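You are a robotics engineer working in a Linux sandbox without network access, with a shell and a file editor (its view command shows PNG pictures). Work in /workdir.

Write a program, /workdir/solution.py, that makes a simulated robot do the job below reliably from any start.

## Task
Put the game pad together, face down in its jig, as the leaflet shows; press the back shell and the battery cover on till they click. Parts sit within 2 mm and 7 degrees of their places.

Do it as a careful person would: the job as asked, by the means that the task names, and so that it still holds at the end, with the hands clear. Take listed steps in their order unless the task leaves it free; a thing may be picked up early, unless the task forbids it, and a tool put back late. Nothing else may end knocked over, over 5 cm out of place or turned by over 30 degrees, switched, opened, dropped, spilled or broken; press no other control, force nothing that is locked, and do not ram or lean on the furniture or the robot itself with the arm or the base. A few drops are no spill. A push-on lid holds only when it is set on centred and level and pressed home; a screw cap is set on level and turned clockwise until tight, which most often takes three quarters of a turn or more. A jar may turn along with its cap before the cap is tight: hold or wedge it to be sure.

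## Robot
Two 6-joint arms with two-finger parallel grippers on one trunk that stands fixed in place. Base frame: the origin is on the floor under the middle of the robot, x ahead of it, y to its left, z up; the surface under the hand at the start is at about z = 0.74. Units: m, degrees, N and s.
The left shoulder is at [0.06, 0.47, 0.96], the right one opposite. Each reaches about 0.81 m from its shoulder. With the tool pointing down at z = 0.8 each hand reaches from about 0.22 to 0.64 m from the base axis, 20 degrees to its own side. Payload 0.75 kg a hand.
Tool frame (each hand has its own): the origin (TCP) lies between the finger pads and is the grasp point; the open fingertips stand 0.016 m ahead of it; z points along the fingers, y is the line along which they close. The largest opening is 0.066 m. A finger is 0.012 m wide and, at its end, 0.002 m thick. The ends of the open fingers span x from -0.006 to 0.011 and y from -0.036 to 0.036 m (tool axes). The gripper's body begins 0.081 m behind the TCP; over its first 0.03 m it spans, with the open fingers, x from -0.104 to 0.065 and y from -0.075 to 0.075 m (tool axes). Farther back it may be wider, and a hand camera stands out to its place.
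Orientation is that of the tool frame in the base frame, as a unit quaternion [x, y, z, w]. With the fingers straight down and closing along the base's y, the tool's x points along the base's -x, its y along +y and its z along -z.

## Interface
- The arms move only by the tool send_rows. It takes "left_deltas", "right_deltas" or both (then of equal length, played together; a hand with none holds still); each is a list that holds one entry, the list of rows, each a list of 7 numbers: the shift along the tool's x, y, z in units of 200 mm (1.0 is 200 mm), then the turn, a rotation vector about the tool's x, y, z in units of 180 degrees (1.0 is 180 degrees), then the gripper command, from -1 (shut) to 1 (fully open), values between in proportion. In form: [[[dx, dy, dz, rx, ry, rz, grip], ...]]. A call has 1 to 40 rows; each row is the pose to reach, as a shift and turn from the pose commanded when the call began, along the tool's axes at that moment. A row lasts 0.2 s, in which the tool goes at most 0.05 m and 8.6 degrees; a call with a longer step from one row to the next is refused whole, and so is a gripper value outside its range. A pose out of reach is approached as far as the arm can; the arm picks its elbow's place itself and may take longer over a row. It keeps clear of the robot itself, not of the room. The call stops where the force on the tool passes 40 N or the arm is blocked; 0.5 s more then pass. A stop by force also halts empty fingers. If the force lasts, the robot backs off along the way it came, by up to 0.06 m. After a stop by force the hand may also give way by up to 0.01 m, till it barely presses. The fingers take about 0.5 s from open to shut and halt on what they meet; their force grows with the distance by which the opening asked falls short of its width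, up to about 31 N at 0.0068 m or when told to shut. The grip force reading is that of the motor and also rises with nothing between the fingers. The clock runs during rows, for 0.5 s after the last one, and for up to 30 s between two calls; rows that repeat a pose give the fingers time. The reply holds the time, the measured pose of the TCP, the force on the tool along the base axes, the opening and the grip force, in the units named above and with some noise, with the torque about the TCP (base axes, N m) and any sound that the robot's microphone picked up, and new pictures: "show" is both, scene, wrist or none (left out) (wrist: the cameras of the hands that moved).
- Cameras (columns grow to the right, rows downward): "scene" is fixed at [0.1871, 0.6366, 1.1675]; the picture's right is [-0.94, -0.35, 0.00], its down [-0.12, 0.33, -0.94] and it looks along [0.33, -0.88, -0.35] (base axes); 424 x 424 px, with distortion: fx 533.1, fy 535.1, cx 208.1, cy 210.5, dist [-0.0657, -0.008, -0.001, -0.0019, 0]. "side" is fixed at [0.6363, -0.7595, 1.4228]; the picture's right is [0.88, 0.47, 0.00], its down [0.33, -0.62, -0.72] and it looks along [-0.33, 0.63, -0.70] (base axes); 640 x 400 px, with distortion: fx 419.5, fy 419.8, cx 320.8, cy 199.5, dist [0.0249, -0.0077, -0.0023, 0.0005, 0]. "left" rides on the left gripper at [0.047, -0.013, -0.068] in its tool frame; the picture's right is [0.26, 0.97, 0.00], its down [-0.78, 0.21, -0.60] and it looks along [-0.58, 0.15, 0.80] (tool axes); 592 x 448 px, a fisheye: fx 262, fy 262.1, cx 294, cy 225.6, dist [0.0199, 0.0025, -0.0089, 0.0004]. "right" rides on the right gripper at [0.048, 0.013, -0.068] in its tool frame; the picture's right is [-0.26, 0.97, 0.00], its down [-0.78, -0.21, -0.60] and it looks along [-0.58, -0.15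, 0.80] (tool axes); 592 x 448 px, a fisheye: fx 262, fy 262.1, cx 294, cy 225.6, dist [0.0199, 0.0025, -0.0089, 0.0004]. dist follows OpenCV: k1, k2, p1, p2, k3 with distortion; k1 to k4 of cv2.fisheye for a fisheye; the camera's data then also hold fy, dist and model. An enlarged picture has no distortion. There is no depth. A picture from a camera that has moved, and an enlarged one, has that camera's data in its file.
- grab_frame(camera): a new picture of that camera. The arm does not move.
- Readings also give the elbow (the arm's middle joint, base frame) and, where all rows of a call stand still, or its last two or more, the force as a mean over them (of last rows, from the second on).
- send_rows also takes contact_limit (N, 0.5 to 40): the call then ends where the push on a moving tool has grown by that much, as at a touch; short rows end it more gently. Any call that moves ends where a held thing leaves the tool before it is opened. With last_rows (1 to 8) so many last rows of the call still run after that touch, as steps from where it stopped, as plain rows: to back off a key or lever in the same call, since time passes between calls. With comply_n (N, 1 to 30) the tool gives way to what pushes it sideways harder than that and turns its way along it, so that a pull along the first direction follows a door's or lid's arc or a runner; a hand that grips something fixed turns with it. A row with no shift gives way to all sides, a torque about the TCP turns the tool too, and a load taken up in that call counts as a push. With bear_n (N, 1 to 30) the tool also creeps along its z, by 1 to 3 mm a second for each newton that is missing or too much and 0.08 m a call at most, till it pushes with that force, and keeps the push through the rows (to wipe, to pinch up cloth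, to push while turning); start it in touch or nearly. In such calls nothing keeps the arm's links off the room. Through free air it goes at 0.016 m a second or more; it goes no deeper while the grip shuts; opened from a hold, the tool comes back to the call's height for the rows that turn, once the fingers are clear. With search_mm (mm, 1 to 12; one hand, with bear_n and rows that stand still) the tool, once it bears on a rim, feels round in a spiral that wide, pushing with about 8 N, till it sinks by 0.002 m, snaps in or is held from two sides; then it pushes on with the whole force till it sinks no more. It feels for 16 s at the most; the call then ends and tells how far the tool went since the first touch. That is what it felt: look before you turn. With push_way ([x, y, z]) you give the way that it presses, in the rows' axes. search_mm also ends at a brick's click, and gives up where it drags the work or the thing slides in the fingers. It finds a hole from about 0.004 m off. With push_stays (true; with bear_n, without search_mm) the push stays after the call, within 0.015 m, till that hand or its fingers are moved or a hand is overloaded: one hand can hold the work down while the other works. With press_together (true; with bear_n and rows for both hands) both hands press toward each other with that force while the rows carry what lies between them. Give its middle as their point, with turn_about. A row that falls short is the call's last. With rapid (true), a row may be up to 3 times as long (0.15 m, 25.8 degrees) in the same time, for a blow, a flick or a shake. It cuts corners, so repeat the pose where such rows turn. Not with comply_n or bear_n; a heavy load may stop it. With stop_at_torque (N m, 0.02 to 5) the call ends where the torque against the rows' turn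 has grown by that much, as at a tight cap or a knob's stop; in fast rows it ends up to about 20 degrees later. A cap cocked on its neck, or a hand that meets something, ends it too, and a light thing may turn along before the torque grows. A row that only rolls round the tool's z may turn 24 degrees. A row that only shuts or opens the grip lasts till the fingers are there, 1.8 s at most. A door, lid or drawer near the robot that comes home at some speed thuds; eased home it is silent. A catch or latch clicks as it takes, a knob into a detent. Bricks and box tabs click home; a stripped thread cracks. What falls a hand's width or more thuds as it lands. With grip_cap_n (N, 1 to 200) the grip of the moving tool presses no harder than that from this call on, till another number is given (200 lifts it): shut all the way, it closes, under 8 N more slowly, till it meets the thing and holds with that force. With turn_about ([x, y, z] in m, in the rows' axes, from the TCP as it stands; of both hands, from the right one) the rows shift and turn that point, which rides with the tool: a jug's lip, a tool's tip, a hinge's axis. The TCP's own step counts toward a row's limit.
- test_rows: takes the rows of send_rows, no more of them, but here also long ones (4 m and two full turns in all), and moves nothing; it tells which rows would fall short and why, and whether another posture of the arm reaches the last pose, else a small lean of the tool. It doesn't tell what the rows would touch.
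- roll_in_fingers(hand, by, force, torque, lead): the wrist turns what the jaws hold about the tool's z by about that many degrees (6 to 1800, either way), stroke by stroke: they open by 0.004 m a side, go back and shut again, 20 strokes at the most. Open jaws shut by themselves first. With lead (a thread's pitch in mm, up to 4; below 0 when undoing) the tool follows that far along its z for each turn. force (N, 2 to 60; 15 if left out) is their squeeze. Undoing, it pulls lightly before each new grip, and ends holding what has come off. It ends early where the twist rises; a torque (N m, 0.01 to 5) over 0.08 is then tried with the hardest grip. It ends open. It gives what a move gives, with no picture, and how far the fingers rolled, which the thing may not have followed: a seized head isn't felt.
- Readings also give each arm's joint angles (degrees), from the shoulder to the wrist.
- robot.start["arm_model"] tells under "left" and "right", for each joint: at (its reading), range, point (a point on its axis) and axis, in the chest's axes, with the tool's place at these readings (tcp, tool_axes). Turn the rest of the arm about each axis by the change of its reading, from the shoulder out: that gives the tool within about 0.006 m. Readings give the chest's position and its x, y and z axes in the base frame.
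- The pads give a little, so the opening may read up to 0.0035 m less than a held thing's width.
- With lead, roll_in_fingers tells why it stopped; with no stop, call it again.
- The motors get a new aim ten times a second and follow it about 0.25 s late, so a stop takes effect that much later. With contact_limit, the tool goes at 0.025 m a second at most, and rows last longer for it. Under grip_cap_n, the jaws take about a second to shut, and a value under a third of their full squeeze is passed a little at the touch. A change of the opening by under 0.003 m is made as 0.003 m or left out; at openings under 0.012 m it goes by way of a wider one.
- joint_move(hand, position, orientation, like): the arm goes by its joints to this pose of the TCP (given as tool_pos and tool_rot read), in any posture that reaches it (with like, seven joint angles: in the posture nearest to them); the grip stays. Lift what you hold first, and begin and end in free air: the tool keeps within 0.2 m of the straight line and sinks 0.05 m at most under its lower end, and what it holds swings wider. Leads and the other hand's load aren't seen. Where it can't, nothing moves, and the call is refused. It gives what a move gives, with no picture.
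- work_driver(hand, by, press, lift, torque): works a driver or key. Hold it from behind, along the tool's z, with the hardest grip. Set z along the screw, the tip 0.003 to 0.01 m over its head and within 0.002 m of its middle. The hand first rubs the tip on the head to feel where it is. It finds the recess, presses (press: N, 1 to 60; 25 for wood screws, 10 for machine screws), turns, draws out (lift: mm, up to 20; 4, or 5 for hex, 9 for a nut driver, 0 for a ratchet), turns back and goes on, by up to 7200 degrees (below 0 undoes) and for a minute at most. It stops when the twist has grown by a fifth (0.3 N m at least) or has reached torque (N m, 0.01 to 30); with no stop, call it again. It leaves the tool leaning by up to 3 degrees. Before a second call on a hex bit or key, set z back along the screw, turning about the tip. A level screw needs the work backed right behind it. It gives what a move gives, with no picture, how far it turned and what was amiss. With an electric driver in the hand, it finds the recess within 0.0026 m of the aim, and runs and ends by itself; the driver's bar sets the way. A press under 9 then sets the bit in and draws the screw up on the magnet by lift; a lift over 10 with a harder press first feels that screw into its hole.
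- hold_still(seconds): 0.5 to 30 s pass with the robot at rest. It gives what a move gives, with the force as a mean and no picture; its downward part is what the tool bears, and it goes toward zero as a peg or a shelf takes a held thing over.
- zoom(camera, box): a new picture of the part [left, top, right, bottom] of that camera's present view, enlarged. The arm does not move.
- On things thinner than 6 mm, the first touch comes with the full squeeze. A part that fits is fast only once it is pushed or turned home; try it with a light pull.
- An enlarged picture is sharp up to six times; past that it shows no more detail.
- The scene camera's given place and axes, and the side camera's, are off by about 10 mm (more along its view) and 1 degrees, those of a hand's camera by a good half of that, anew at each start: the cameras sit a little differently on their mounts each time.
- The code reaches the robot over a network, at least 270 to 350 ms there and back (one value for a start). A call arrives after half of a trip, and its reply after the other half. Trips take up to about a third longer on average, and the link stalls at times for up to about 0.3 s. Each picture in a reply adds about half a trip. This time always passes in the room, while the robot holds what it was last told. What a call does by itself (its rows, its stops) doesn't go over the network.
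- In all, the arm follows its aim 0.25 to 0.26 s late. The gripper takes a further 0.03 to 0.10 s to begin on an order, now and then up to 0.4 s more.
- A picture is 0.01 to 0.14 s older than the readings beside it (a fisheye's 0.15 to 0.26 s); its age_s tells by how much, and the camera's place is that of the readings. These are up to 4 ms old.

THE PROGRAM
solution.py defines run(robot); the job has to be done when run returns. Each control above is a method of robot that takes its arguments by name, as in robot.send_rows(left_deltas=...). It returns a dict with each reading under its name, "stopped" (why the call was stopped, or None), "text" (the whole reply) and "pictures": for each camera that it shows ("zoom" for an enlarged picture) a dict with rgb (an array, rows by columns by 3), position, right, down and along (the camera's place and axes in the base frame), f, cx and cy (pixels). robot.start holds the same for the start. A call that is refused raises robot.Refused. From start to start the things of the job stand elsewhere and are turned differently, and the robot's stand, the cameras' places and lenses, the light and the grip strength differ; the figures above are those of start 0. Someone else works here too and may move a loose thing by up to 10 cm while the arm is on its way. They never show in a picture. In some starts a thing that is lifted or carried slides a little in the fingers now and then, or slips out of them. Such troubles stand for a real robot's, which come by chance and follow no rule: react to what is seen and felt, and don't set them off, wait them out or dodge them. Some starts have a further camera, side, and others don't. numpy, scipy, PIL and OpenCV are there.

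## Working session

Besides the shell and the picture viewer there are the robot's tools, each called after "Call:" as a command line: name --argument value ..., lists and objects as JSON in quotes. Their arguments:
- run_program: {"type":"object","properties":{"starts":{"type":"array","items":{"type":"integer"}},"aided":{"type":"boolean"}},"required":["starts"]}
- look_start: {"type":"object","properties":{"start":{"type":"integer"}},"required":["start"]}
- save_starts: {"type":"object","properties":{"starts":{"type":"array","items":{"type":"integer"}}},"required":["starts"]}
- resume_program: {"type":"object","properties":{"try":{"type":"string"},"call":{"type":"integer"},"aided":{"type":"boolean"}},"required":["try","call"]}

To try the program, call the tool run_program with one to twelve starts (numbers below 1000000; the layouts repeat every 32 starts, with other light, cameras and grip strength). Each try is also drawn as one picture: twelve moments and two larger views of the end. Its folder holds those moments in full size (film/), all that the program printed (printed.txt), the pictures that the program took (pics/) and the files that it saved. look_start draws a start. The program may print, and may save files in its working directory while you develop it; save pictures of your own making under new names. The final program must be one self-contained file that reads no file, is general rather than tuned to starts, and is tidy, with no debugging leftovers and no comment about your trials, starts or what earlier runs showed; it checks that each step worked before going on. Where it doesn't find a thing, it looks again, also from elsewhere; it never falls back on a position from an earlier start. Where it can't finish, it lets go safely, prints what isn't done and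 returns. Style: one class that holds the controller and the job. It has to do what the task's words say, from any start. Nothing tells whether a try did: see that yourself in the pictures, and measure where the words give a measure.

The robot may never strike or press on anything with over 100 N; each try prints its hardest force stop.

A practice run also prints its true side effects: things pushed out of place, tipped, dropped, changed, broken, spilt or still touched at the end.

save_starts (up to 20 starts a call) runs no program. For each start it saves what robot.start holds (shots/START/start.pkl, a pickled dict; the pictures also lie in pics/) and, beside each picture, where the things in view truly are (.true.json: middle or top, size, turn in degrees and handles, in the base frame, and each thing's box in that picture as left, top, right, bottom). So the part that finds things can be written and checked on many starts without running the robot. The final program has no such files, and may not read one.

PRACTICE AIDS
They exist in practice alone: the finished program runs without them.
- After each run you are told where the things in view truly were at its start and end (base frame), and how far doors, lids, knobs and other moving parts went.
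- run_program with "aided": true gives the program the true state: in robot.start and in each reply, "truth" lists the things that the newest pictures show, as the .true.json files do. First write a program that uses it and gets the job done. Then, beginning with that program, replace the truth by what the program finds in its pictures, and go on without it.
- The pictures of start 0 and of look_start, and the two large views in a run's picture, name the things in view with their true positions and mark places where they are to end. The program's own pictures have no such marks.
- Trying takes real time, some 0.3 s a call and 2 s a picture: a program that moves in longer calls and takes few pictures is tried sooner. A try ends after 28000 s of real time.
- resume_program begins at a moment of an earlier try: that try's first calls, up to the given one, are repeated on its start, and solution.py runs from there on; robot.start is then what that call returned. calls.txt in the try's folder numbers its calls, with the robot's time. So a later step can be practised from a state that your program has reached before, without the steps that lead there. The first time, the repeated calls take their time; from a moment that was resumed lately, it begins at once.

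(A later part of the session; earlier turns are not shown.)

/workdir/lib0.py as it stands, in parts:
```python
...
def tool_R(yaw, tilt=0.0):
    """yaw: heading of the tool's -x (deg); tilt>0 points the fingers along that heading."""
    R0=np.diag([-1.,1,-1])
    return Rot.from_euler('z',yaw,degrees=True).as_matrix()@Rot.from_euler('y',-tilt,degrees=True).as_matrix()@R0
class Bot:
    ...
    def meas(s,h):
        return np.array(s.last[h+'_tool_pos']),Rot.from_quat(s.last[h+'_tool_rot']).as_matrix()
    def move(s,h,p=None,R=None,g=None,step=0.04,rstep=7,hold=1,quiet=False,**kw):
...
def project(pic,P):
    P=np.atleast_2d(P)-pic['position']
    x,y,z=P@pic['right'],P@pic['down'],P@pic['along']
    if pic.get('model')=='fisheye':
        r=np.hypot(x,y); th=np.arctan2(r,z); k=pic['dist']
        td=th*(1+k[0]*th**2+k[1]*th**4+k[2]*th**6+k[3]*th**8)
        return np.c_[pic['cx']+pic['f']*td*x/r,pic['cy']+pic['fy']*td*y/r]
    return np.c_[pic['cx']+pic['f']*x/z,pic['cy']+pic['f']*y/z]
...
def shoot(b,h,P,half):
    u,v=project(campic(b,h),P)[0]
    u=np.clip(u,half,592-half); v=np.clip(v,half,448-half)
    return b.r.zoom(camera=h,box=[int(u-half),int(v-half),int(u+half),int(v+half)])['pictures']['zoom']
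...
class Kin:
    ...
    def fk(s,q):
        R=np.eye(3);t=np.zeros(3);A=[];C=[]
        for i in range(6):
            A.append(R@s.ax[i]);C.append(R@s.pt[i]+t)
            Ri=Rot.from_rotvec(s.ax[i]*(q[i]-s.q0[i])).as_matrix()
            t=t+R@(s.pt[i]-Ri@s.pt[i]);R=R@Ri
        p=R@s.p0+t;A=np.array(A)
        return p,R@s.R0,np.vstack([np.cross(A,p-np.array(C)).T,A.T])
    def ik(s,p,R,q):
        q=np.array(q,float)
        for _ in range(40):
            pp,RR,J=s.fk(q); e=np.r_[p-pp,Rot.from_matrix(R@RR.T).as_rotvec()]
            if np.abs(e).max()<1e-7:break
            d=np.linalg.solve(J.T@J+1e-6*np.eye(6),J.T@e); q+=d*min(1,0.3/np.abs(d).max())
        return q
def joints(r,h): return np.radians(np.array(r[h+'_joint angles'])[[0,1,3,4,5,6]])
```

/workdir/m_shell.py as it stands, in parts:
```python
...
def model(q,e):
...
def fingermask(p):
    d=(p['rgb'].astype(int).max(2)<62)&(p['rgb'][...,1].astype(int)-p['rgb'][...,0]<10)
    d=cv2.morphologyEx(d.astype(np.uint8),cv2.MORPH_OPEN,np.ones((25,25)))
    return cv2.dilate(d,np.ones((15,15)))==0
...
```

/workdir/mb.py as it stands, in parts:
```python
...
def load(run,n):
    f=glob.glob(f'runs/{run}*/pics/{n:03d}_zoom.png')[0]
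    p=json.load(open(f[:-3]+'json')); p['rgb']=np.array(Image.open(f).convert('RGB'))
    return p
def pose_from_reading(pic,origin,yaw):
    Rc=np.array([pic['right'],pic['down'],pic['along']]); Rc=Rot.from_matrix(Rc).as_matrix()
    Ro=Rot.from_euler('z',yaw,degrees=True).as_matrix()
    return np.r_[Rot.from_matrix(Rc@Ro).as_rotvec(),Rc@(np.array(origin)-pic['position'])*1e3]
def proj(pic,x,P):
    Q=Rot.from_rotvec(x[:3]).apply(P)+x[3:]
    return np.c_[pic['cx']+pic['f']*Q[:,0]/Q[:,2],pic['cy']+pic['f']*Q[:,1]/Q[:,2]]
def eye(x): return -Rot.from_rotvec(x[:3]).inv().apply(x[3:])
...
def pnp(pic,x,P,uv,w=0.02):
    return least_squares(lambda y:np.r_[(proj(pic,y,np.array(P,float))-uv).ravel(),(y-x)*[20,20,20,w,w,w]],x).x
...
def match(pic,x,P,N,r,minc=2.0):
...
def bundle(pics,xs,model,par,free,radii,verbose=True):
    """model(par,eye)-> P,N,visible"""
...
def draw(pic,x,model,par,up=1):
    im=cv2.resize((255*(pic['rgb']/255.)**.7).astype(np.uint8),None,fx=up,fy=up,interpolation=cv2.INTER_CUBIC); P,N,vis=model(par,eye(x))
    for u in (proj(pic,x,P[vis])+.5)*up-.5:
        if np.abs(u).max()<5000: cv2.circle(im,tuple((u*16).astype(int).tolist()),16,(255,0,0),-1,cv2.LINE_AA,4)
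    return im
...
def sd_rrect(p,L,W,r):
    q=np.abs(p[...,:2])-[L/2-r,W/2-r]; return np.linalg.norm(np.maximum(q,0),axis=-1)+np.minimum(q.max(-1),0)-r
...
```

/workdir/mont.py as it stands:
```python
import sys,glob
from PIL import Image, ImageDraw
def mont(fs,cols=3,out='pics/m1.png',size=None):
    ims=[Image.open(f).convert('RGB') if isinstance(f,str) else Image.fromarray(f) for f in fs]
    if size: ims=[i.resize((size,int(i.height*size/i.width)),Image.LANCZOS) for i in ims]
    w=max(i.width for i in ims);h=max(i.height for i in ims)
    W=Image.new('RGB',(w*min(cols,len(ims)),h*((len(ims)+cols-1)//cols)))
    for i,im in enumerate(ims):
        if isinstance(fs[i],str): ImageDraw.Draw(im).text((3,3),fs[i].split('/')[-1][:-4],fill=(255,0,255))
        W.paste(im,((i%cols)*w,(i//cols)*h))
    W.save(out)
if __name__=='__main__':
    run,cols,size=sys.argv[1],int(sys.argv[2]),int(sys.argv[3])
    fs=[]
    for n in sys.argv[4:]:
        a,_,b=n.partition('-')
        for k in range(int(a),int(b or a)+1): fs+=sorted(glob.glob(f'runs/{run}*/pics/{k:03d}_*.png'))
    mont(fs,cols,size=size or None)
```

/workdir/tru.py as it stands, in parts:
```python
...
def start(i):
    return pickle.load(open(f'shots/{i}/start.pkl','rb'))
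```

View /workdir/pics/m1.png

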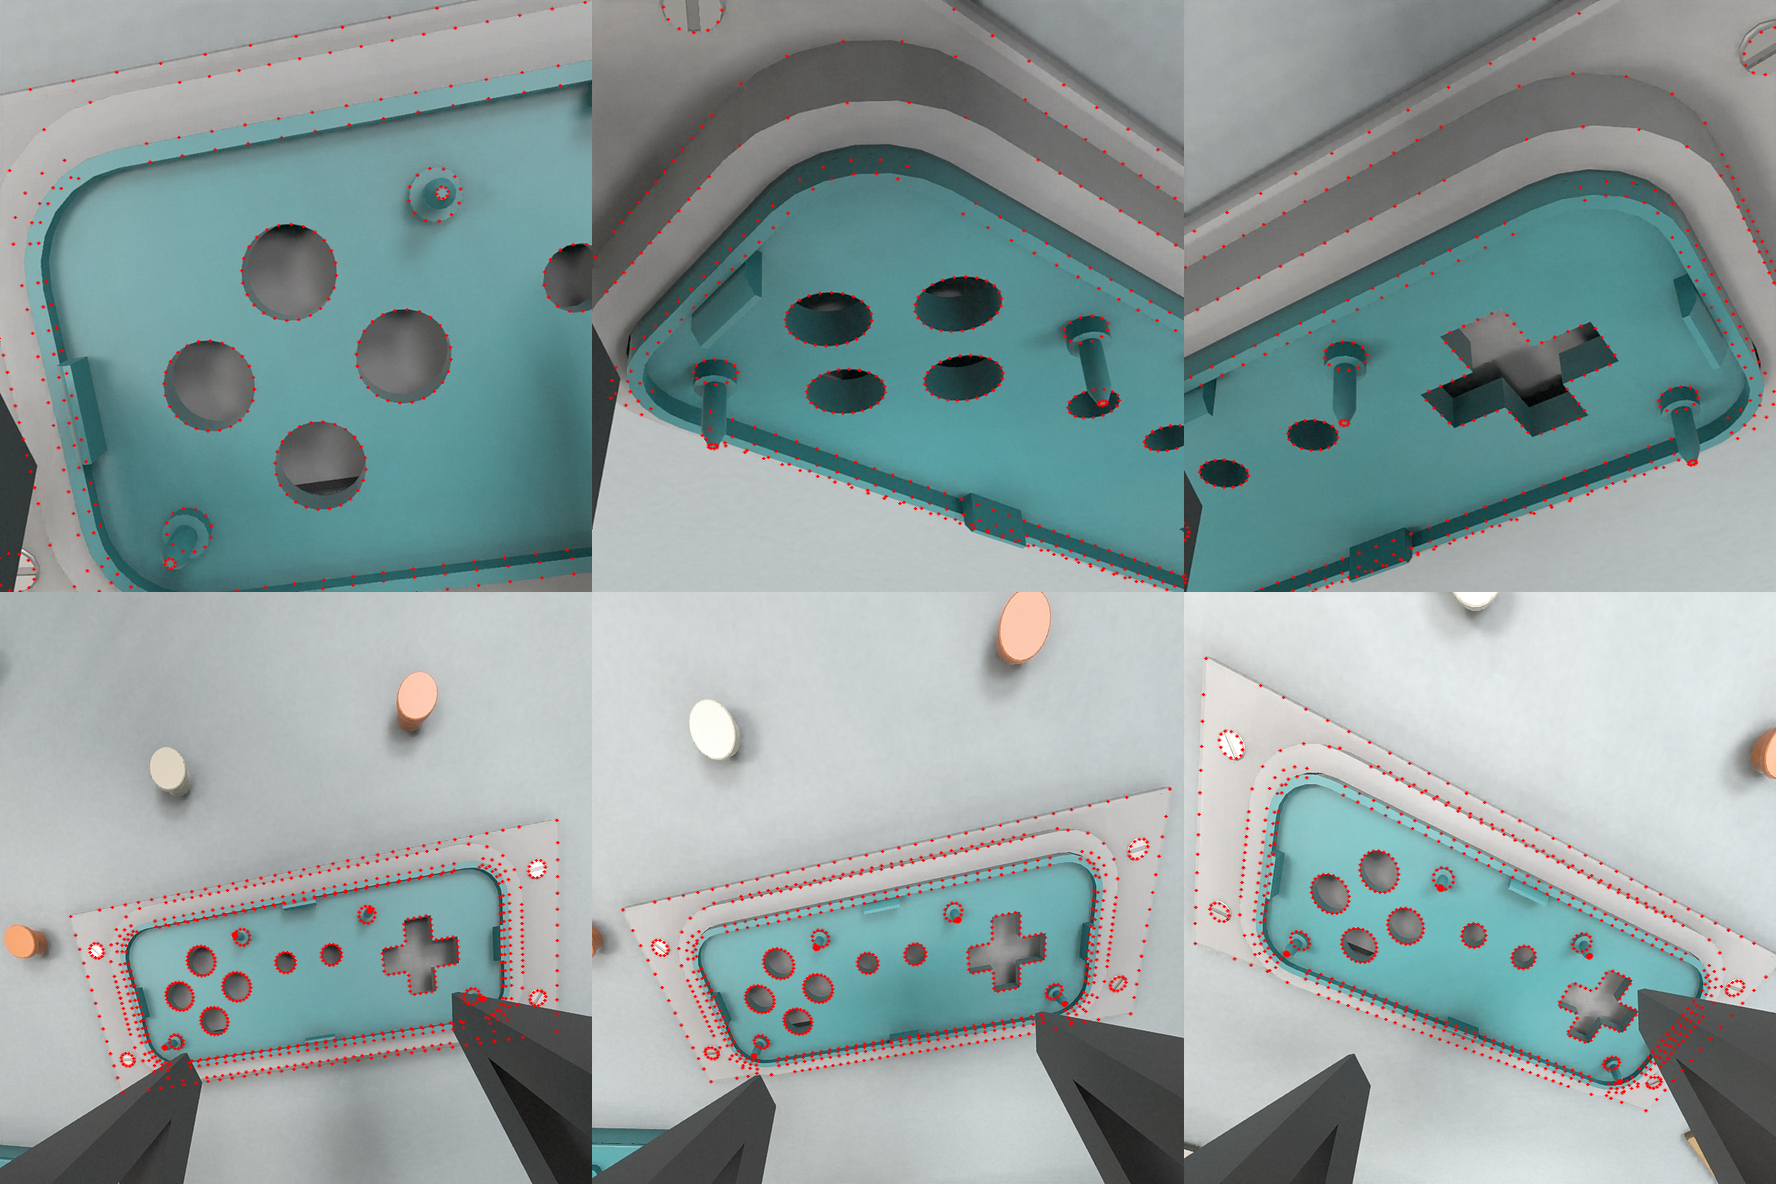

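```bash
cd /workdir; cat > m_shell2.py <<'EOF'
from m_shell import *
xs,par=pickle.load(open('shell.pkl','rb'))
pics=[load(*a) for a in [('004',17),('004',20),('004',22),('004',25),('004',27),('003',5),('003',8)]]
for p in pics:p['mask']=fingermask(p)
k=42/par['cx']
par={a:v*k for a,v in par.items()}; xs=[np.r_[x[:3],x[3:]*k] for x in xs]
par.update(L=146,r=14,zb=par['zf']+2.5)
xs,par=bundle(pics,xs,model,par,[k for k in par if k not in ('cx','zt','zfb','zs')],[(5,1),(4,1),(3,1),(2,1)])
print({k:round(float(v),2) for k,v in par.items()})
pickle.dump((xs,par),open('shell2.pkl','wb'))
from mont import mont
a=draw(pics[3],xs[3],model,par,2)[:1000]; b=draw(pics[4],xs[4],model,par,2)[:1000,500:]
Image.fromarray(np.hstack([a[:,:1100],b])).save('pics/m1.png')
EOF
python3 m_shell2.py
```

```text
5 3593 med 0.138
4 3542 med 0.114
3 3579 med 0.117
2 3535 med 0.109
{'L': 146.05, 'W': 58.02, 'r': 14.21, 'zr': 19.17, 'wall': 2.03, 'zf': 16.18, 'cx': 42.0, 'cy': 0.02, 'd': 11.99, 'rb': 5.63, 'sx': 9.0, 'sy': -5.99, 'rs': 3.86, 'ca': 13.87, 'cb': 4.88, 'kx': -42.01, 'ky': 0.0, 'px': 17.99, 'py': 17.99, 'rboss': 2.92, 'zb': 18.83, 'rt': 0.59, 'zt': 28.19, 'nL': 158.86, 'nW': 70.79, 'nr': 20.74, 'zn': 15.05, 'z0': 4.94, 'bL': 193.47, 'bW': 79.21, 'zfb': 10.07, 'qx': 89.02, 'qy': 24.02, 'qr': 2.97, 'qz': 6.16, 'zs': 10.07}
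```

View /workdir/pics/m1.png

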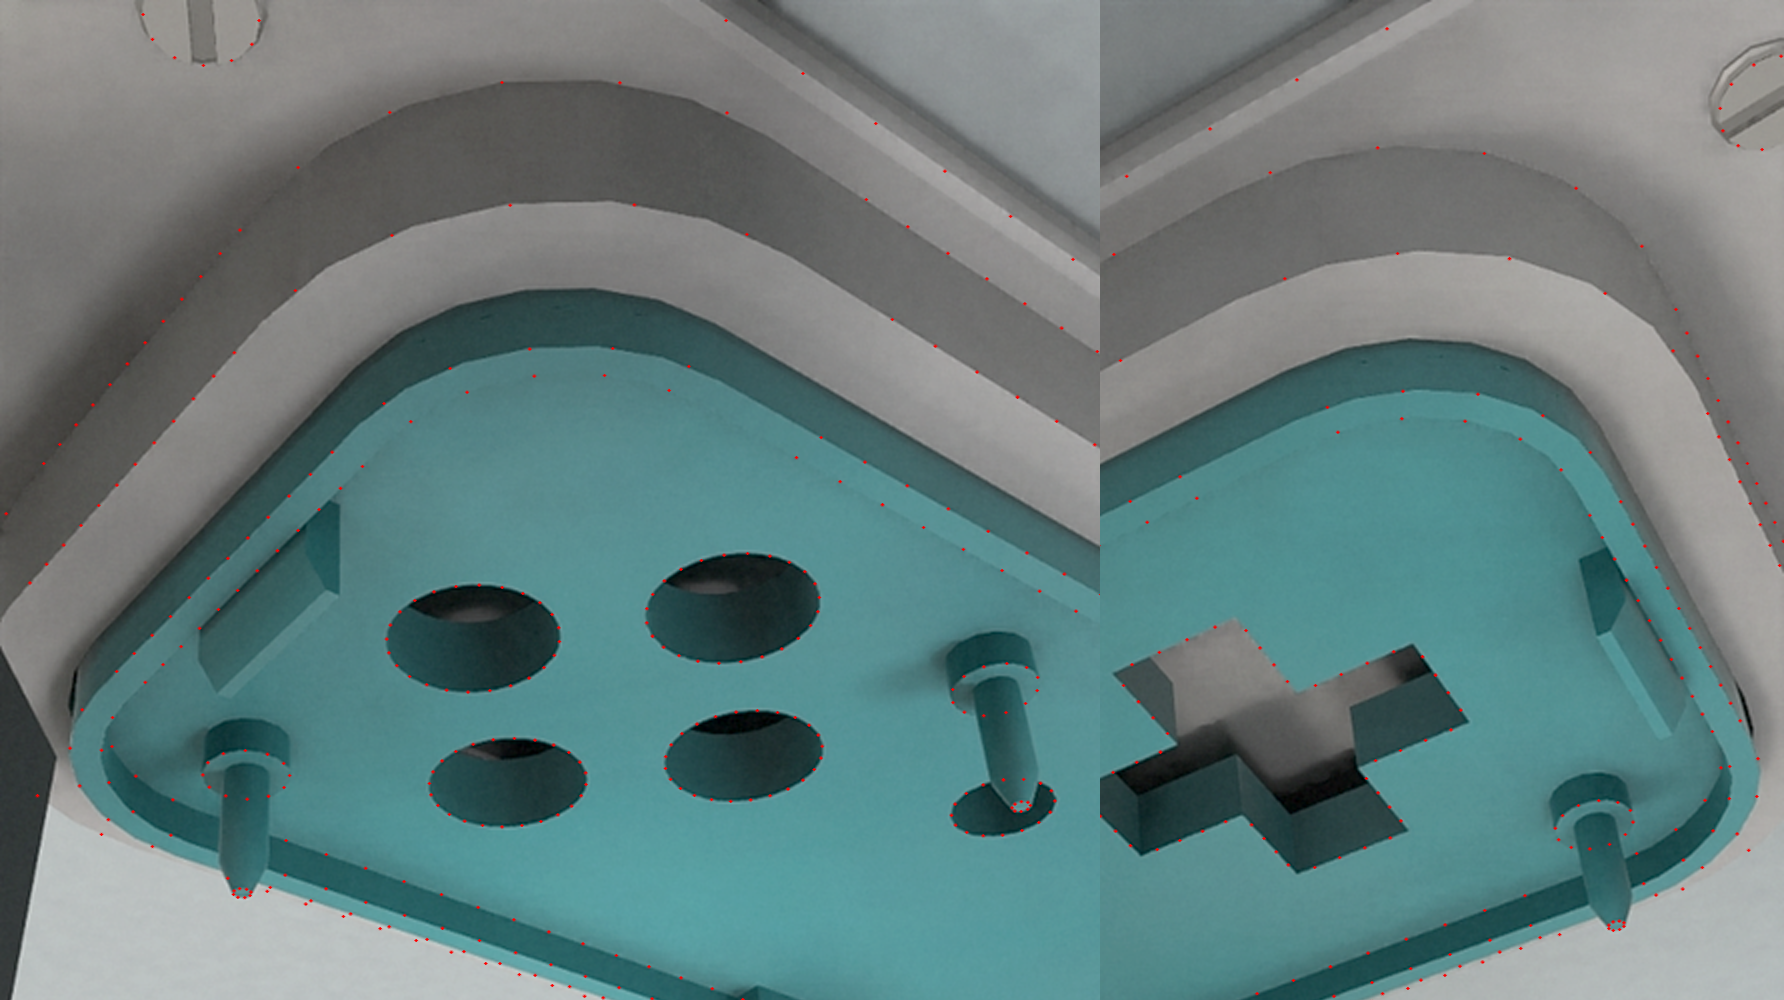

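```bash
cd /workdir; cat > an2.py <<'EOF'
from m_shell import *
from lib0 import Kin,joints
import sys
par=dict(L=146,W=58,r=14.1,zr=19,wall=2,zf=16,cx=42,cy=0,d=12,rb=5.64,sx=9,sy=-6,rs=3.87,ca=13.88,cb=4.88,kx=-42,ky=0,px=18,py=18,rboss=2.95,zb=18.65,rt=0.6,zt=28,
  nL=158.8,nW=70.8,nr=20.7,zn=14.9,z0=4.8,bL=193.5,bW=79.2,qx=89,qy=24,qr=3,qz=6)
def fit(p,x,radii):
    for r in radii:
        P,N,vis=model(par,eye(x)); P,N=P[vis],N[vis]
        m,n,ok=match(p,x,P,N,r); uv=np.clip(proj(p,x,P).round().astype(int),0,591); ok&=p['mask'][uv[:,1],uv[:,0]]
        s=least_squares(lambda y:np.r_[((proj(p,y,P[ok])-m[ok])*n[ok]).sum(1),(y-x)*[20,20,20,.1,.1,.1]],x,loss='cauchy',f_scale=max(.4,r/6),max_nfev=10,x_scale='jac'); x=s.x
    return x,(np.abs(s.fun)<.7).sum()/ok.sum()
def acquire(p,x):
    g=np.mgrid[-70:70,-110:110].astype(np.float32); P=np.c_[g[1].ravel(),g[0].ravel(),np.full(g[0].size,17)]
    uv=proj(p,x,P).astype(np.float32).reshape(140,220,2); f=p['rgb'].astype(np.float32)+10
    teal=np.clip(((f[...,1]-f[...,0])/(f[...,1]+f[...,0])-.1)*20,-1,1)*p['mask']
    o=cv2.remap(teal.astype(np.float32),uv[...,0],uv[...,1],cv2.INTER_LINEAR); best=(-1e9,)
    for a in range(-10,11):
      for k in (.92,.96,1,1.04,1.08):
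        t=np.mgrid[-45:45,-85:85]/k; c,s=np.cos(np.radians(a)),np.sin(np.radians(a)); q=np.stack([c*t[1]+s*t[0],-s*t[1]+c*t[0]],-1)
        T=(sd_rrect(q,146,58,14)<0).astype(np.float32)
        r=cv2.matchTemplate(o,T,cv2.TM_CCORR); _,v,_,l=cv2.minMaxLoc(r)
        if v>best[0]: best=(v,a,k,l[0]-25,l[1]-25)
    _,a,k,dx,dy=best; Q=np.array([[70,25,17],[-70,25,17],[-70,-25,17],[70,-25,17.]])
    Q2=Rot.from_euler('z',a,degrees=True).apply(Q*[k,k,1])+[dx,dy,0]
    return pnp(p,x,Q,proj(p,x,Q2),.01)
if __name__=='__main__':
    log,st=pickle.load(open(glob.glob(f'runs/{sys.argv[1]}*/log.pkl')[0],'rb'))
    S=[t for t in st['truth'] if t['name']=='front shell'][0]['centre']; O=np.array([S[0],S[1],.74]); Ro=Rot.from_euler('z',-90,degrees=True).as_matrix()
    for L in log:
        p=L['pic']
        if p is None: continue
        p['mask']=fingermask(p); x0=pose_from_reading(p,O,-90)
        x,q=fit(p,acquire(p,x0),[12,8,6,4,3,2])
        L['true']=(O+Ro@eye(x)/1e3,Ro@Rot.from_rotvec(x[:3]).as_matrix().T,q); Rr=Ro@Rot.from_rotvec(x0[:3]).as_matrix().T
        L['read']=(p['position'],Rr); L['pic']=None
        if len(sys.argv)>2: print(L['tag'],round(q,2),((L['true'][0]-p['position'])*1e3).round(1),Rot.from_matrix(L['true'][1]@Rr.T).as_rotvec(degrees=True).round(2),end=' | ' if L['tag']!='rand' else '\n')
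    pickle.dump((log,st),open(f'log_{sys.argv[1]}.pkl','wb'))
EOF
python3 an2.py 005 v
```

```text
a 0.92 [-3.8 -6.8  0.5] [-0.91  0.29  3.7 ] | a 0.96 [-4.  -6.7  0.2] [-0.97  0.19  3.64] | ax0 0.96 [-3.9 -6.7  0.2] [-0.94  0.24  3.63] | ax0 0.95 [-4.1 -6.8  0. ] [-0.96  0.22  3.65] | ax0 0.96 [-4.  -6.6  0.4] [-0.98  0.23  3.64] | ax0 0.95 [-3.9 -6.7  0.2] [-0.97  0.2   3.62] | ax0 0.96 [-3.9 -6.7  0.2] [-0.96  0.2   3.63] | ax0 0.95 [-4.  -6.9  0.3] [-0.92  0.24  3.65] | ax0 0.96 [-4.2 -6.9  0.3] [-0.89  0.27  3.66] | ax0 0.63 [ 1.7 -7.7 -6.8] [-1.78  0.28  3.27] | ax0 0.65 [ -6.3  -7.8 -11.5] [-1.26 -3.56  3.48] | ax0 0.64 [ -5.9  -7.8 -13.3] [-1.42 -3.95  3.28] | ax0 0.53 [ -5.7  -3.  -16.2] [-2.94 -4.79  2.18] | ax0 0.54 [ -5.   -3.8 -16.5] [-2.53 -4.65  2.31] | ax0 0.55 [ -5.8  -4.1 -15.3] [-2.45 -4.28  2.52] | ax0 0.63 [ -6.4  -6.8 -14.2] [-1.78 -4.17  3.07] | ax0 0.95 [-3.8 -6.8  0.4] [-0.92  0.26  3.66] | ax0 0.96 [-3.9 -6.8  0.3] [-0.96  0.25  3.65] | ax1 0.96 [-3.9 -6.8  0.3] [-0.96  0.25  3.63] | ax1 0.96 [-4.1 -6.8  0.2] [-0.95  0.22  3.64] | ax1 0.95 [-3.9 -7.   0.2] [-0.94  0.24  3.64] | ax1 0.94 [-4.1 -6.6  0.3] [-0.96  0.24  3.64] | ax1 0.94 [-4.1 -6.5  0.3] [-0.95  0.27  3.65] | ax1 0.96 [-4.  -6.8  0.2] [-0.94  0.29  3.65] | ax1 0.95 [-4.  -6.8  0.6] [-0.93  0.3   3.66] | ax1 0.97 [-3.9 -6.9  0.3] [-0.87  0.3   3.65] | ax1 0.96 [-3.9 -6.8  0.5] [-0.86  0.29  3.65] | ax1 0.54 [ -1.5  -9.1 -13. ] [-0.86 -2.68  3.64] | ax1 0.51 [ -1.3  -8.3 -13.4] [-0.96 -2.76  3.61] | ax1 0.57 [-1.8 -1.  -6.7] [-2.74 -0.9   1.61] | ax1 0.98 [-3.8 -6.6  0.4] [-0.91  0.28  3.62] | ax1 0.5 [ -1.9   1.8 -13.6] [-4.77 -2.85  1.53] | ax1 0.97 [-4.  -6.9  0.3] [-0.89  0.23  3.66] | ax1 0.95 [-4.  -6.9  0.3] [-0.92  0.26  3.64] | ax2 0.96 [-4.1 -6.8  0.3] [-0.87  0.24  3.66] |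 ax2 0.96 [-3.9 -6.9  0.3] [-0.86  0.3   3.66] | ax2 0.96 [-3.9 -6.7  0.4] [-0.85  0.32  3.67] | ax2 0.96 [-4.2 -6.9  0.7] [-0.86  0.33  3.66] | ax2 0.97 [-3.9 -6.8  0.7] [-0.87  0.31  3.66] | ax2 0.97 [-4.  -6.7  0.5] [-0.89  0.29  3.65] | ax2 0.97 [-4.  -6.8  0.3] [-0.91  0.26  3.65] | ax2 0.96 [-4.2 -6.8  0.3] [-0.95  0.24  3.63] | ax2 0.96 [-3.7 -6.7  0.1] [-0.97  0.23  3.63] | ax2 0.96 [-4.  -6.6  0.3] [-0.97  0.22  3.62] | ax2 0.96 [-3.8 -6.6  0.5] [-0.97  0.22  3.62] | ax2 0.96 [-4.  -6.7  0.1] [-0.97  0.18  3.62] | ax2 0.95 [-4.1 -6.7  0.2] [-0.96  0.2   3.61] | ax2 0.96 [-4.  -6.9  0.4] [-0.93  0.25  3.63] | ax2 0.97 [-3.9 -6.7  0.1] [-0.89  0.25  3.64] | ax2 0.42 [-0.3  0.3 -9.2] [-3.99 -0.91  1.74] | rand 0.96 [ 0.4 -8.5  0.1] [-0.52 -0.39  3.76]
rand 0.83 [-0.4 -7.6 -1.5] [-1.35 -1.    3.24]
rand 0.88 [ 5.  -7.3  0.5] [ 0.13 -0.66  3.93]
rand 0.94 [-7.  -3.7 -0. ] [-0.96  1.02  3.56]
rand 0.9 [-0.1 -8.5 -0. ] [-0.71 -0.42  3.68]
rand 0.94 [ 1.7 -8.4 -0.6] [-0.56 -0.88  3.65]
rand 0.88 [-2.7 -7.5 -2.1] [-1.93 -0.34  2.99]
rand 0.91 [-0.9 -8.3 -0. ] [-0.75 -0.38  3.66]
rand 0.74 [-8.9 -2.  -2.7] [-0.45  2.01  3.36]
rand 0.95 [-6.5 -4.4  1.5] [-0.38  0.92  3.82]
rand 0.93 [-5.4 -5.7  1.3] [-0.56  0.69  3.75]
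rand 0.84 [-7.8 -1.4 -1.7] [-1.63  1.98  2.89]
rand 0.87 [-3.8 -6.  -1.8] [-2.21  0.05  2.78]
rand 0.91 [ 7.9 -5.8 -1. ] [ 0.59 -1.65  3.69]
rand 0.84 [-4.6 -5.7 -1. ] [-1.75  0.37  3.14]
rand 0.89 [ 7.8 -5.3 -3. ] [ 0.61 -2.69  3.07]
rand 0.84 [-8.1 -0.1 -1.9] [-1.44  2.35  2.82]
rand 0.93 [ 5.3 -6.8 -2.8] [-0.38 -2.44  3.05]
rand 0.75 [-9.2 -0.8 -1. ] [0.09 2.08 3.52]
rand 0.93 [ 3.5 -8.2 -1.3] [-0.28 -1.33  3.61]
rand 0.89 [-6.4 -4.3  0.1] [-1.14  0.84  3.53]
rand 0.9 [ 6.6 -6.7 -0.2] [ 0.24 -0.92  3.81]
rand 0.92 [ 4.9 -7.3 -1. ] [-0.11 -1.52  3.54]
rand 0.86 [ 8.6 -5.4 -0.5] [ 0.63 -1.16  3.73]
rand 0.89 [-4.6 -5.6 -1.9] [-2.23  0.24  2.77]
rand 0.93 [-7.8  3.6  0.4] [0.16 1.93 3.8 ]
rand 0.86 [ 8.  -6.1 -0.2] [ 0.51 -0.64  3.94]
rand 0.83 [-2.6 -6.8 -2.3] [-2.19 -0.42  2.78]
rand 0.88 [ 7.1 -6.8 -1.2] [ 0.24 -1.46  3.58]
rand 0.87 [ 6.8 -6.3 -2.3] [ 0.33 -2.29  3.25]
```

```bash
cd /workdir; cat > an3.py <<'EOF'
from mb import *
from lib0 import Kin,joints
import pickle,sys
log,st=pickle.load(open(f'log_{sys.argv[1]}.pkl','rb')); h='right'
K=Kin(st['arm_model'][h],np.array(st['chest position']))
D=[]
for L in log:
    if 'true' in L and L['true'][2]>.72:
        r=L['r']; pm=np.array(r[h+'_tool_pos']);Rm=Rot.from_quat(r[h+'_tool_rot']).as_matrix()
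        D.append((L,pm,Rm))
t=np.median([Rm.T@(L['read'][0]-pm) for L,pm,Rm in D],0); Rc=Rot.from_matrix([Rm.T@L['read'][1] for L,pm,Rm in D]).mean().as_matrix()
print(t,Rc, np.std([Rm.T@(L['read'][0]-pm) for L,pm,Rm in D],0)*1e3)
D=[d for i,d in enumerate(D) if d[0]['tag']=='rand' or i%8==0]
Q=[]
for L,pm,Rm in D:
    R=L['read'][1]@Rc.T; p=L['read'][0]-R@t; q=K.ik(p,R,joints(L['r'],h)); Q.append(q)
def res(v,mode):
    out=[]
    for (L,_,_),q in zip(D,Q):
        J=K.fk(q)[2]; dq=v[:6].copy()
        if mode>0: dq+=v[12:18]*J[2]/.5
        p,R,_=K.fk(q+np.radians(dq))
        pc=p+R@(t+v[6:9]*1e-3); RR=R@Rot.from_rotvec(v[9:12],degrees=True).as_matrix()@Rc
        if mode>1: pc=pc+v[18:21]*1e-3
        out+=[(pc-L['true'][0])*1e3,Rot.from_matrix(RR@L['true'][1].T).as_rotvec(degrees=True)*3]
    return np.r_[np.concatenate(out),v*.03]
for mode in (0,1,2):
    s=least_squares(res,np.zeros(21),args=(mode,)); r=s.fun[:-21].reshape(-1,6)/[1,1,1,3,3,3]
    print(mode,'dq',s.x[:6],'cam',s.x[6:12],'flex',s.x[12:18],s.x[18:],'\n rms',r.std(0))
EOF
python3 an3.py 005
```

```text
[ 0.048  0.012 -0.068] [[-0.257 -0.777 -0.575]
 [ 0.966 -0.207 -0.153]
 [-0.    -0.595  0.804]] [0.254 0.42  0.2  ]
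0 dq [-0.182 -0.066 -0.243  0.676  0.139 -3.838] cam [ 6.766 -2.209  0.426  0.6    0.463 -0.514] flex [0. 0. 0. 0. 0. 0.] [0. 0. 0.] 
 rms [0.357 0.794 0.358 0.125 0.119 0.055]
1 dq [-0.181 -0.099  0.335  0.667  0.142 -3.823] cam [ 6.755 -2.216  0.556  0.596  0.447 -0.524] flex [-0.    -0.016  1.016 -0.333 -0.426 -0.05 ] [0. 0. 0.] 
 rms [0.348 0.782 0.352 0.127 0.124 0.047]
2 dq [ 0.102  1.025 -0.886  0.701  0.216 -3.482] cam [ 6.327 -1.782  0.251  0.687  0.491 -0.617] flex [ 0.     0.571  0.002  0.364 -0.421 -0.031] [-0.412 -3.907  1.105] 
 rms [0.409 0.665 0.359 0.102 0.121 0.051]
```

```bash
cd /workdir; cat > solution.py <<'EOF'
import sys,os
sys.path.insert(0,'/workdir')
from lib0 import *
def run(robot):
    b=Bot(robot); log=[]
    b.move('left',[0.33,0.16,0.98],tool_R(-90,0))
    b.move('right',[0.33,-0.12,0.9],tool_R(0,0))
    h='right'
    for g in (1,0.4,-0.3,-1):
        r=b.move(h,g=g,hold=6); print(r['right_opening'],r['right_grip_force'])
        p,R=b.meas(h)
        shoot(b,h,p+R@[0,0,0.002],115 if g>0 else 70)
    b.move(h,g=-0.3)
    b.move('left',[0.33,0.0,0.89],tool_R(-90,40))
    for yaw in (0,90,180):
        b.move(h,R=tool_R(yaw,0),hold=4); p,R=b.meas(h)
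        shoot(b,'left',p,45)
        u=project(robot.start['pictures']['scene'],p+[0,0,0.05])[0]
        robot.zoom(camera='scene',box=[int(u[0]-70),max(0,int(u[1]-70)),int(u[0]+70),max(0,int(u[1]-70))+140])
EOF
```

```text
(no output)
```

Call:
run_program --starts '[0]'

```text
start 0: the program ran to its end; ended at 34 s after 21 calls; force stops 0; side effects: none; picture: runs/006_start0/film.png
truly, at the start (base frame, m): orange pad button middle [0.443, -0.268, 0.746], turned 130.0 degrees; cream pad button middle [0.396, -0.19, 0.746], turned 77.0 degrees; cream pad button middle [0.342, -0.079, 0.746], turned -178.0 degrees; orange pad button middle [0.392, -0.101, 0.746], turned 5.0 degrees; direction key middle [0.445, -0.337, 0.746], turned -120.0 degrees; start key strip middle [0.298, 0.009, 0.745], turned 23.0 degrees; contact rubber middle [0.492, 0.122, 0.756], turned -117.0 degrees; contact rubber middle [0.457, 0.054, 0.756], turned -117.0 degrees; pad circuit board middle [0.529, 0.06, 0.758], turned -117.0 degrees; battery pack middle [0.362, -0.416, 0.744], turned 24.0 degrees; back shell middle [0.558, -0.349, 0.749], turned 78.0 degrees; battery cover middle [0.345, -0.277, 0.746], turned -60.0 degrees; front shell middle [0.475, -0.15, 0.759], turned -90.0 degrees; ribbed rest middle [0.502, 0.074, 0.747], turned -117.0 degrees; alcohol bottle middle [0.375, -0.532, 0.783], turned -80.0 degrees; polish bottle middle [0.3, -0.532, 0.776], turned -95.0 degrees
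truly, at the end (base frame, m): orange pad button middle [0.443, -0.268, 0.746], turned 130.0 degrees; cream pad button middle [0.396, -0.19, 0.746], turned 77.0 degrees; cream pad button middle [0.342, -0.079, 0.746], turned -178.0 degrees; orange pad button middle [0.392, -0.101, 0.746], turned 5.0 degrees; direction key middle [0.445, -0.337, 0.746], turned -120.0 degrees; start key strip middle [0.298, 0.009, 0.745], turned 23.0 degrees; contact rubber middle [0.492, 0.122, 0.756], turned -117.0 degrees; contact rubber middle [0.457, 0.054, 0.756], turned -117.0 degrees; pad circuit board middle [0.529, 0.06, 0.758], turned -117.0 degrees; battery pack middle [0.362, -0.416, 0.744], turned 24.0 degrees; back shell middle [0.558, -0.349, 0.749], turned 78.0 degrees; battery cover middle [0.345, -0.277, 0.746], turned -60.0 degrees; front shell middle [0.475, -0.15, 0.759], turned -90.0 degrees; ribbed rest middle [0.502, 0.074, 0.747], turned -117.0 degrees; yellow plug middle [0.484, 0.297, 0.746], turned -90.0 degrees; yellow lead middle [0.372, 0.331, 0.743]
3.5 left cmd [0.33 0.16 0.98] err mm [-1.2 -1.1 -4.2] rot [0.32 0.81 0.32] F [8.8, -11.3, 2.4] op 0.066 
6.1 right cmd [ 0.33 -0.12  0.9 ] err mm [-0.5 -2.2  1.2] rot [-0.46  0.11 -0.11] F [-6.9, -9.9, -0.8] op 0.066 
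8.3 right cmd [ 0.33 -0.12  0.9 ] err mm [-0.2 -1.7  1.4] rot [-0.46  0.   -0.11] F [-5.5, -8.4, 0.8] op 0.066 
0.066 0.1
11.3 right cmd [ 0.33 -0.12  0.9 ] err mm [-0.1 -0.7  1.5] rot [-0.46 -0.11 -0.11] F [-2.4, -4.2, 1.8] op 0.0461 
0.0461 0.1
14.1 right cmd [ 0.33 -0.12  0.9 ] err mm [ 0.2 -0.2  1.3] rot [-0.34 -0.11 -0.11] F [-1.8, -1.7, 2.8] op 0.023 
0.023 0.0
17.0 right cmd [ 0.33 -0.12  0.9 ] err mm [0.  0.  1.2] rot [-0.23 -0.11 -0.11] F [-6.7, -8.1, 0.0] op 0.0 
0.0 24.3
18.9 right cmd [ 0.33 -0.12  0.9 ] err mm [0.6 0.7 1.3] rot [-0.11 -0.23 -0.11] F [2.0, 1.1, 1.9] op 0.023 
21.1 left cmd [0.33 0.   0.89] err mm [2.3 0.3 8.6] rot [-0.64 -0.59  0.04] F [-0.2, 1.0, 4.7] op 0.066 
23.0 right cmd [ 0.33 -0.12  0.9 ] err mm [0.1 0.6 0.6] rot [-0.11 -0.23 -0.11] F [0.6, -0.4, 2.3] op 0.023 
28.1 right cmd [ 0.33 -0.12  0.9 ] err mm [ 1.  -0.2  0.1] rot [-0.16 -0.16 -0.16] F [-2.6, -2.5, 0.7] op 0.023 
33.3 right cmd [ 0.33 -0.12  0.9 ] err mm [ 1.3 -0.2 -0.6] rot [-0.34 -0.23 -0.34] F [3.0, 3.9, 2.5] op 0.023
```

```bash
cd /workdir; ls runs/006_start0/pics | grep zoom.png | tr '\n' ' '; python3 - <<'EOF'
import glob,numpy as np
from PIL import Image
from mont import mont
fs=sorted(glob.glob('runs/006_start0/pics/*zoom.png'))
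g=lambda f:(255*(np.array(Image.open(f).convert('RGB'))/255.)**.6).astype(np.uint8)
mont([g(f) for f in fs[:4]],2,out='pics/m2.png')
mont([g(f) for f in fs[4::2]+fs[5::2]],3,size=450)
EOF
```

```text
005_zoom.png 008_zoom.png 010_zoom.png 013_zoom.png 018_zoom.png 019_zoom.png 022_zoom.png 023_zoom.png 026_zoom.png 027_zoom.png 
```

View /workdir/pics/m2.png

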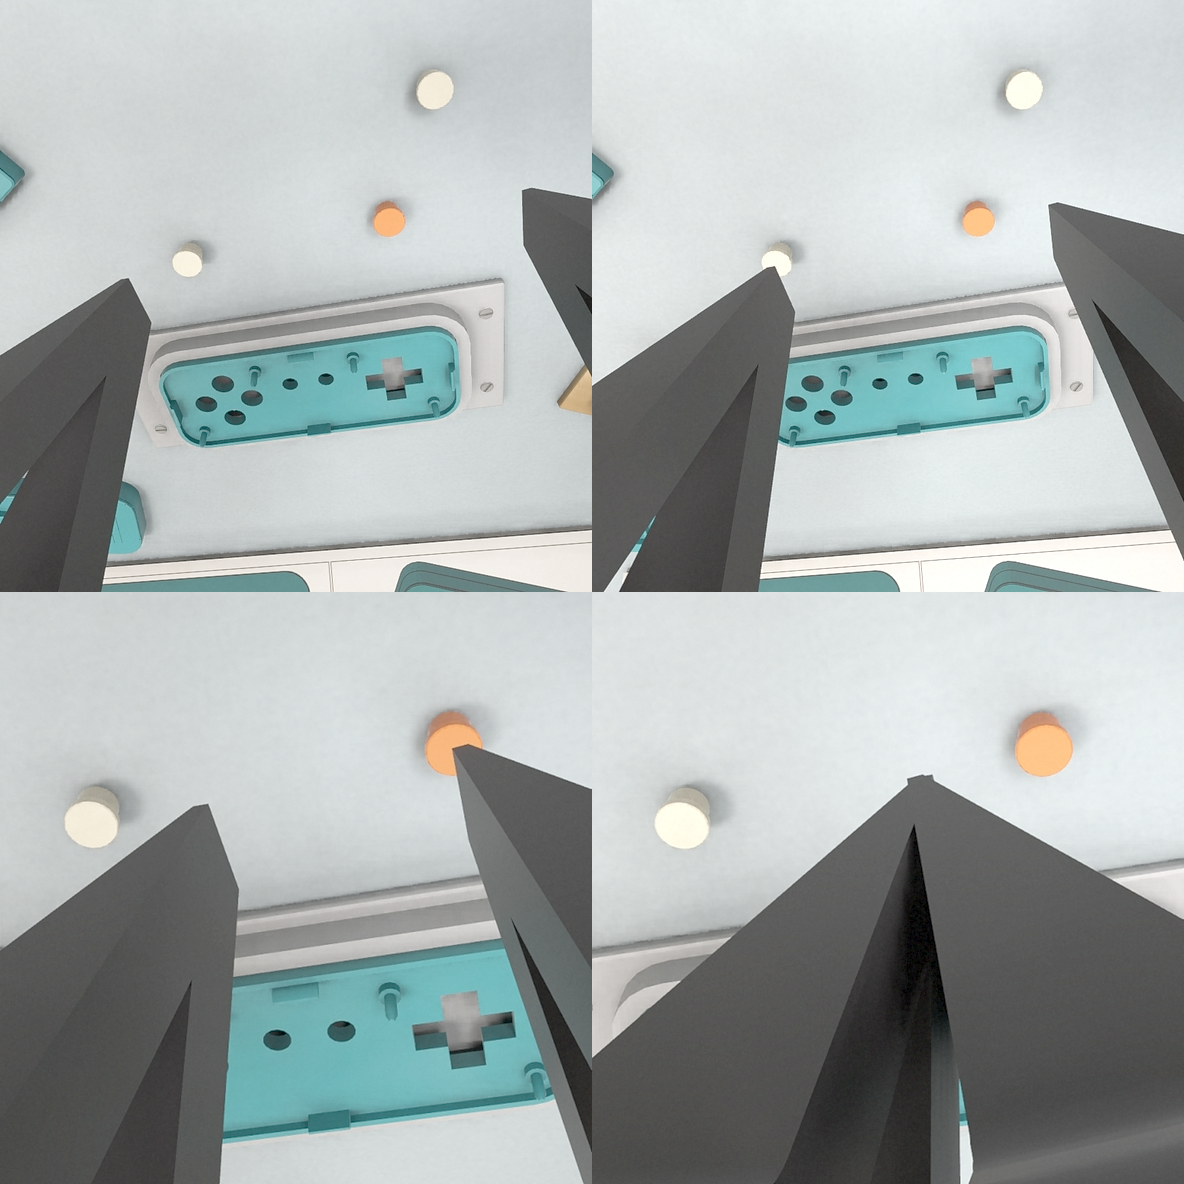

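View /workdir/pics/m1.png

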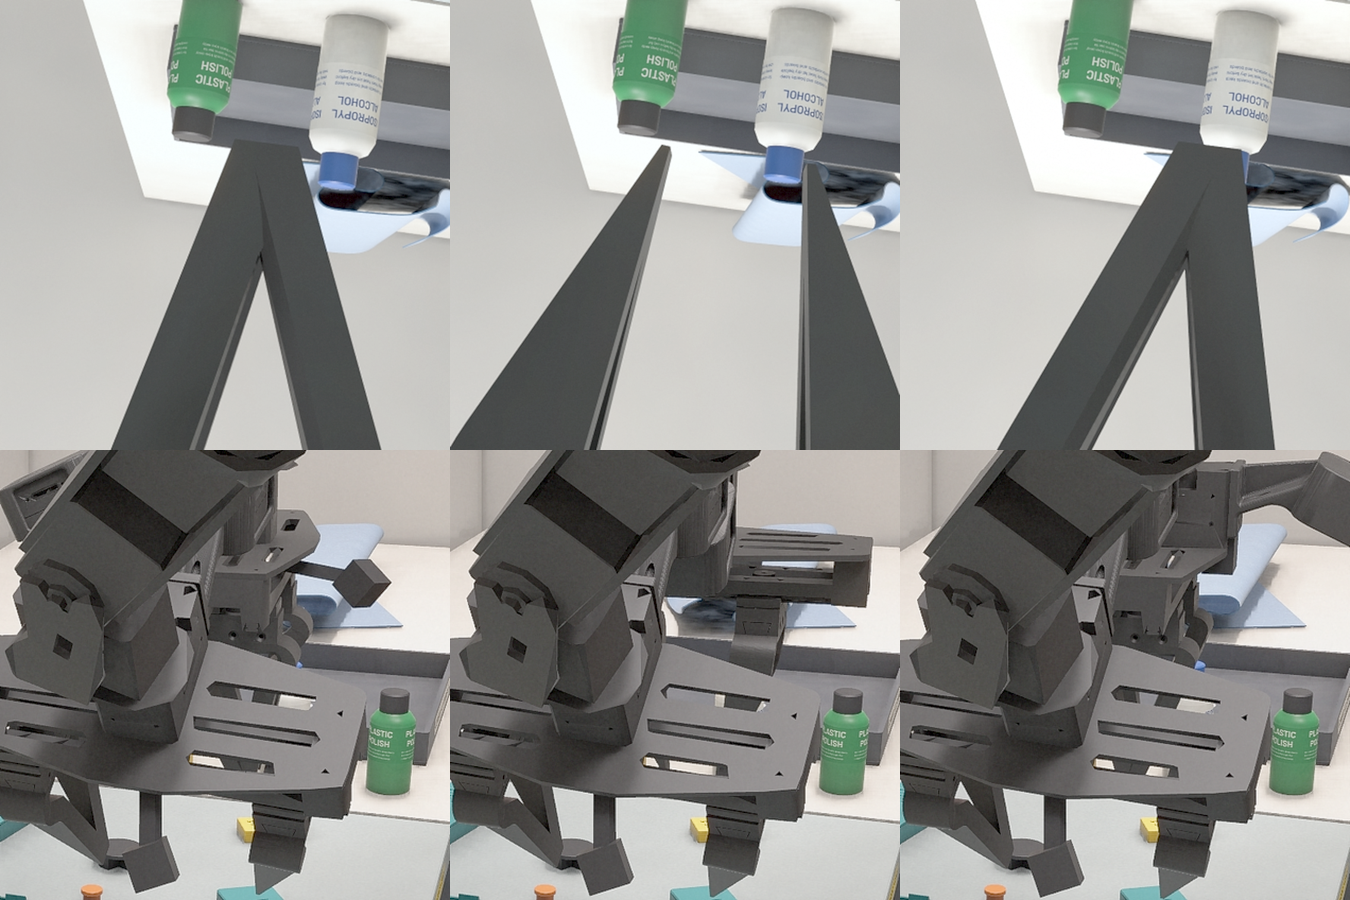

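```bash
cd /workdir; cat > m_fing.py <<'EOF'
from mb import *
from mont import mont
pics=[load('006',n) for n in (5,8,10)]; ops=[66,46.1,23.0]
Rc=Rot.from_matrix(np.array([[-0.257,-0.777,-0.575],[0.966,-0.207,-0.153],[0,-0.595,0.804]])).as_matrix()
Rc=Rot.from_rotvec([0.6,.46,-.51],degrees=True).as_matrix()@Rc; t=np.array([54.5,10.2,-67.6])
x0=np.r_[Rot.from_matrix(Rc.T).as_rotvec(),-Rc.T@t]
names=['x1','x0','dl','th','zt','ax','ay','bx','by']
q0=np.array([5,-5,0,1.3,16,.25,.45,-.25,.06])
def verts(q,o,s):
    x1,x0_,dl,th,zt,ax,ay,bx,by=q; y=o/2+dl
    V=np.array([[x1+ax*25,y+th+ay*25,zt-25],[x1,y+th,zt],[x1,y,zt],[x0_,y,zt],[x0_+bx*35,y+by*35,zt-35]]); return V*[1,s,1]
C=[[(121,281),(128,279),(151,322),(530,188),(522,191),(524,245)],[(174,268),(182,266),(204,310),(466,203),(457,205),(461,257)],[(196,215),(207,212),(239,296),(469,152),(453,156),(469,244)]]
def r0(v):
    return np.concatenate([(proj(p,np.r_[v[:6]],np.vstack([verts(v[6:],o,-1)[1:4],verts(v[6:],o,1)[1:4]]))-c).ravel() for p,o,c in zip(pics,ops,C)]+[(v[:6]-x0)*[100,100,100,.1,.1,.1],(v[6:]-q0)*[.01,.01,.01,.01,100,1,1,1,1],[100*(v[6]+v[7])]])
s=least_squares(r0,np.r_[x0,q0]); v=s.x; print(np.abs(s.fun).max(),eye(v[:6]),v[6:])
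def edges(v,o):
    P=[];T=[]
    for s in(-1,1):
        V=verts(v[6:],o,s)
        for i,n in enumerate((20,2,10,25)):
            t=(np.arange(n)+1)/(n+1); P.append(V[i]+t[:,None]*(V[i+1]-V[i])); T.append(np.tile(V[i+1]-V[i],(n,1)))
    return np.vstack(P),np.vstack(T)
def m2(p,x,P,T,r):
    img=cv2.GaussianBlur(p['rgb'].astype(np.float32).mean(2),(0,0),.7); uv=proj(p,x,P); t=proj(p,x,P+T*1e-3)-uv; t/=np.linalg.norm(t,axis=1)[:,None]; n=np.c_[t[:,1],-t[:,0]]
    s=np.arange(-r-1,r+1.01,.25); G=uv[:,None]+s[None,:,None]*n[:,None]; pr=cv2.remap(img,G[...,0].astype(np.float32),G[...,1].astype(np.float32),cv2.INTER_LINEAR,borderMode=cv2.BORDER_REPLICATE)
    g=np.abs(pr[:,4:]-pr[:,:-4])*(np.minimum(pr[:,4:],pr[:,:-4])<90); i=g.argmax(1); return uv+s[2:-2][i][:,None]*n,n,(g.max(1)>8)&(uv>3).all(1)&(uv<588).all(1)
for r in (60,40,20,8,3,2):
    M=[m2(p,v[:6],*edges(v,o),r) for p,o in zip(pics,ops)]
    def r1(w): return np.concatenate([((proj(p,w[:6],edges(w,o)[0])-m)*n).sum(1)[ok] for p,o,(m,n,ok) in zip(pics,ops,M)]+[r0(w)[:36]*.3,(w[:6]-x0)*[30,30,30,.01,.01,.01],[100*(w[6]+w[7]),100*(w[10]-16)]])
    s=least_squares(r1,v,loss='cauchy',f_scale=max(.5,r/6),x_scale='jac'); v=s.x
print(np.median(np.abs(s.fun)),'eye',eye(v[:6]),dict(zip(names,v[6:].round(3).tolist())),(Rot.from_rotvec(v[:3]).inv()*Rot.from_rotvec(x0[:3])).as_rotvec(degrees=True))
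print(np.percentile(np.abs(s.fun),[75,90,95]))
EOF
python3 m_fing.py
```

```text
2.1164077699182258 [ 50.852   9.695 -68.532] [ 4.869 -4.869 -0.056  1.381 16.     0.25   0.45  -0.25   0.06 ]
0.21185654521731412 eye [ 50.818  10.657 -68.477] {'x1': 5.028, 'x0': -5.028, 'dl': -0.081, 'th': 1.628, 'zt': 16.0, 'ax': 0.194, 'ay': 0.459, 'bx': -0.342, 'by': 0.095} [ 0.173 -0.212  0.22 ]
[0.287 0.484 0.662]
```

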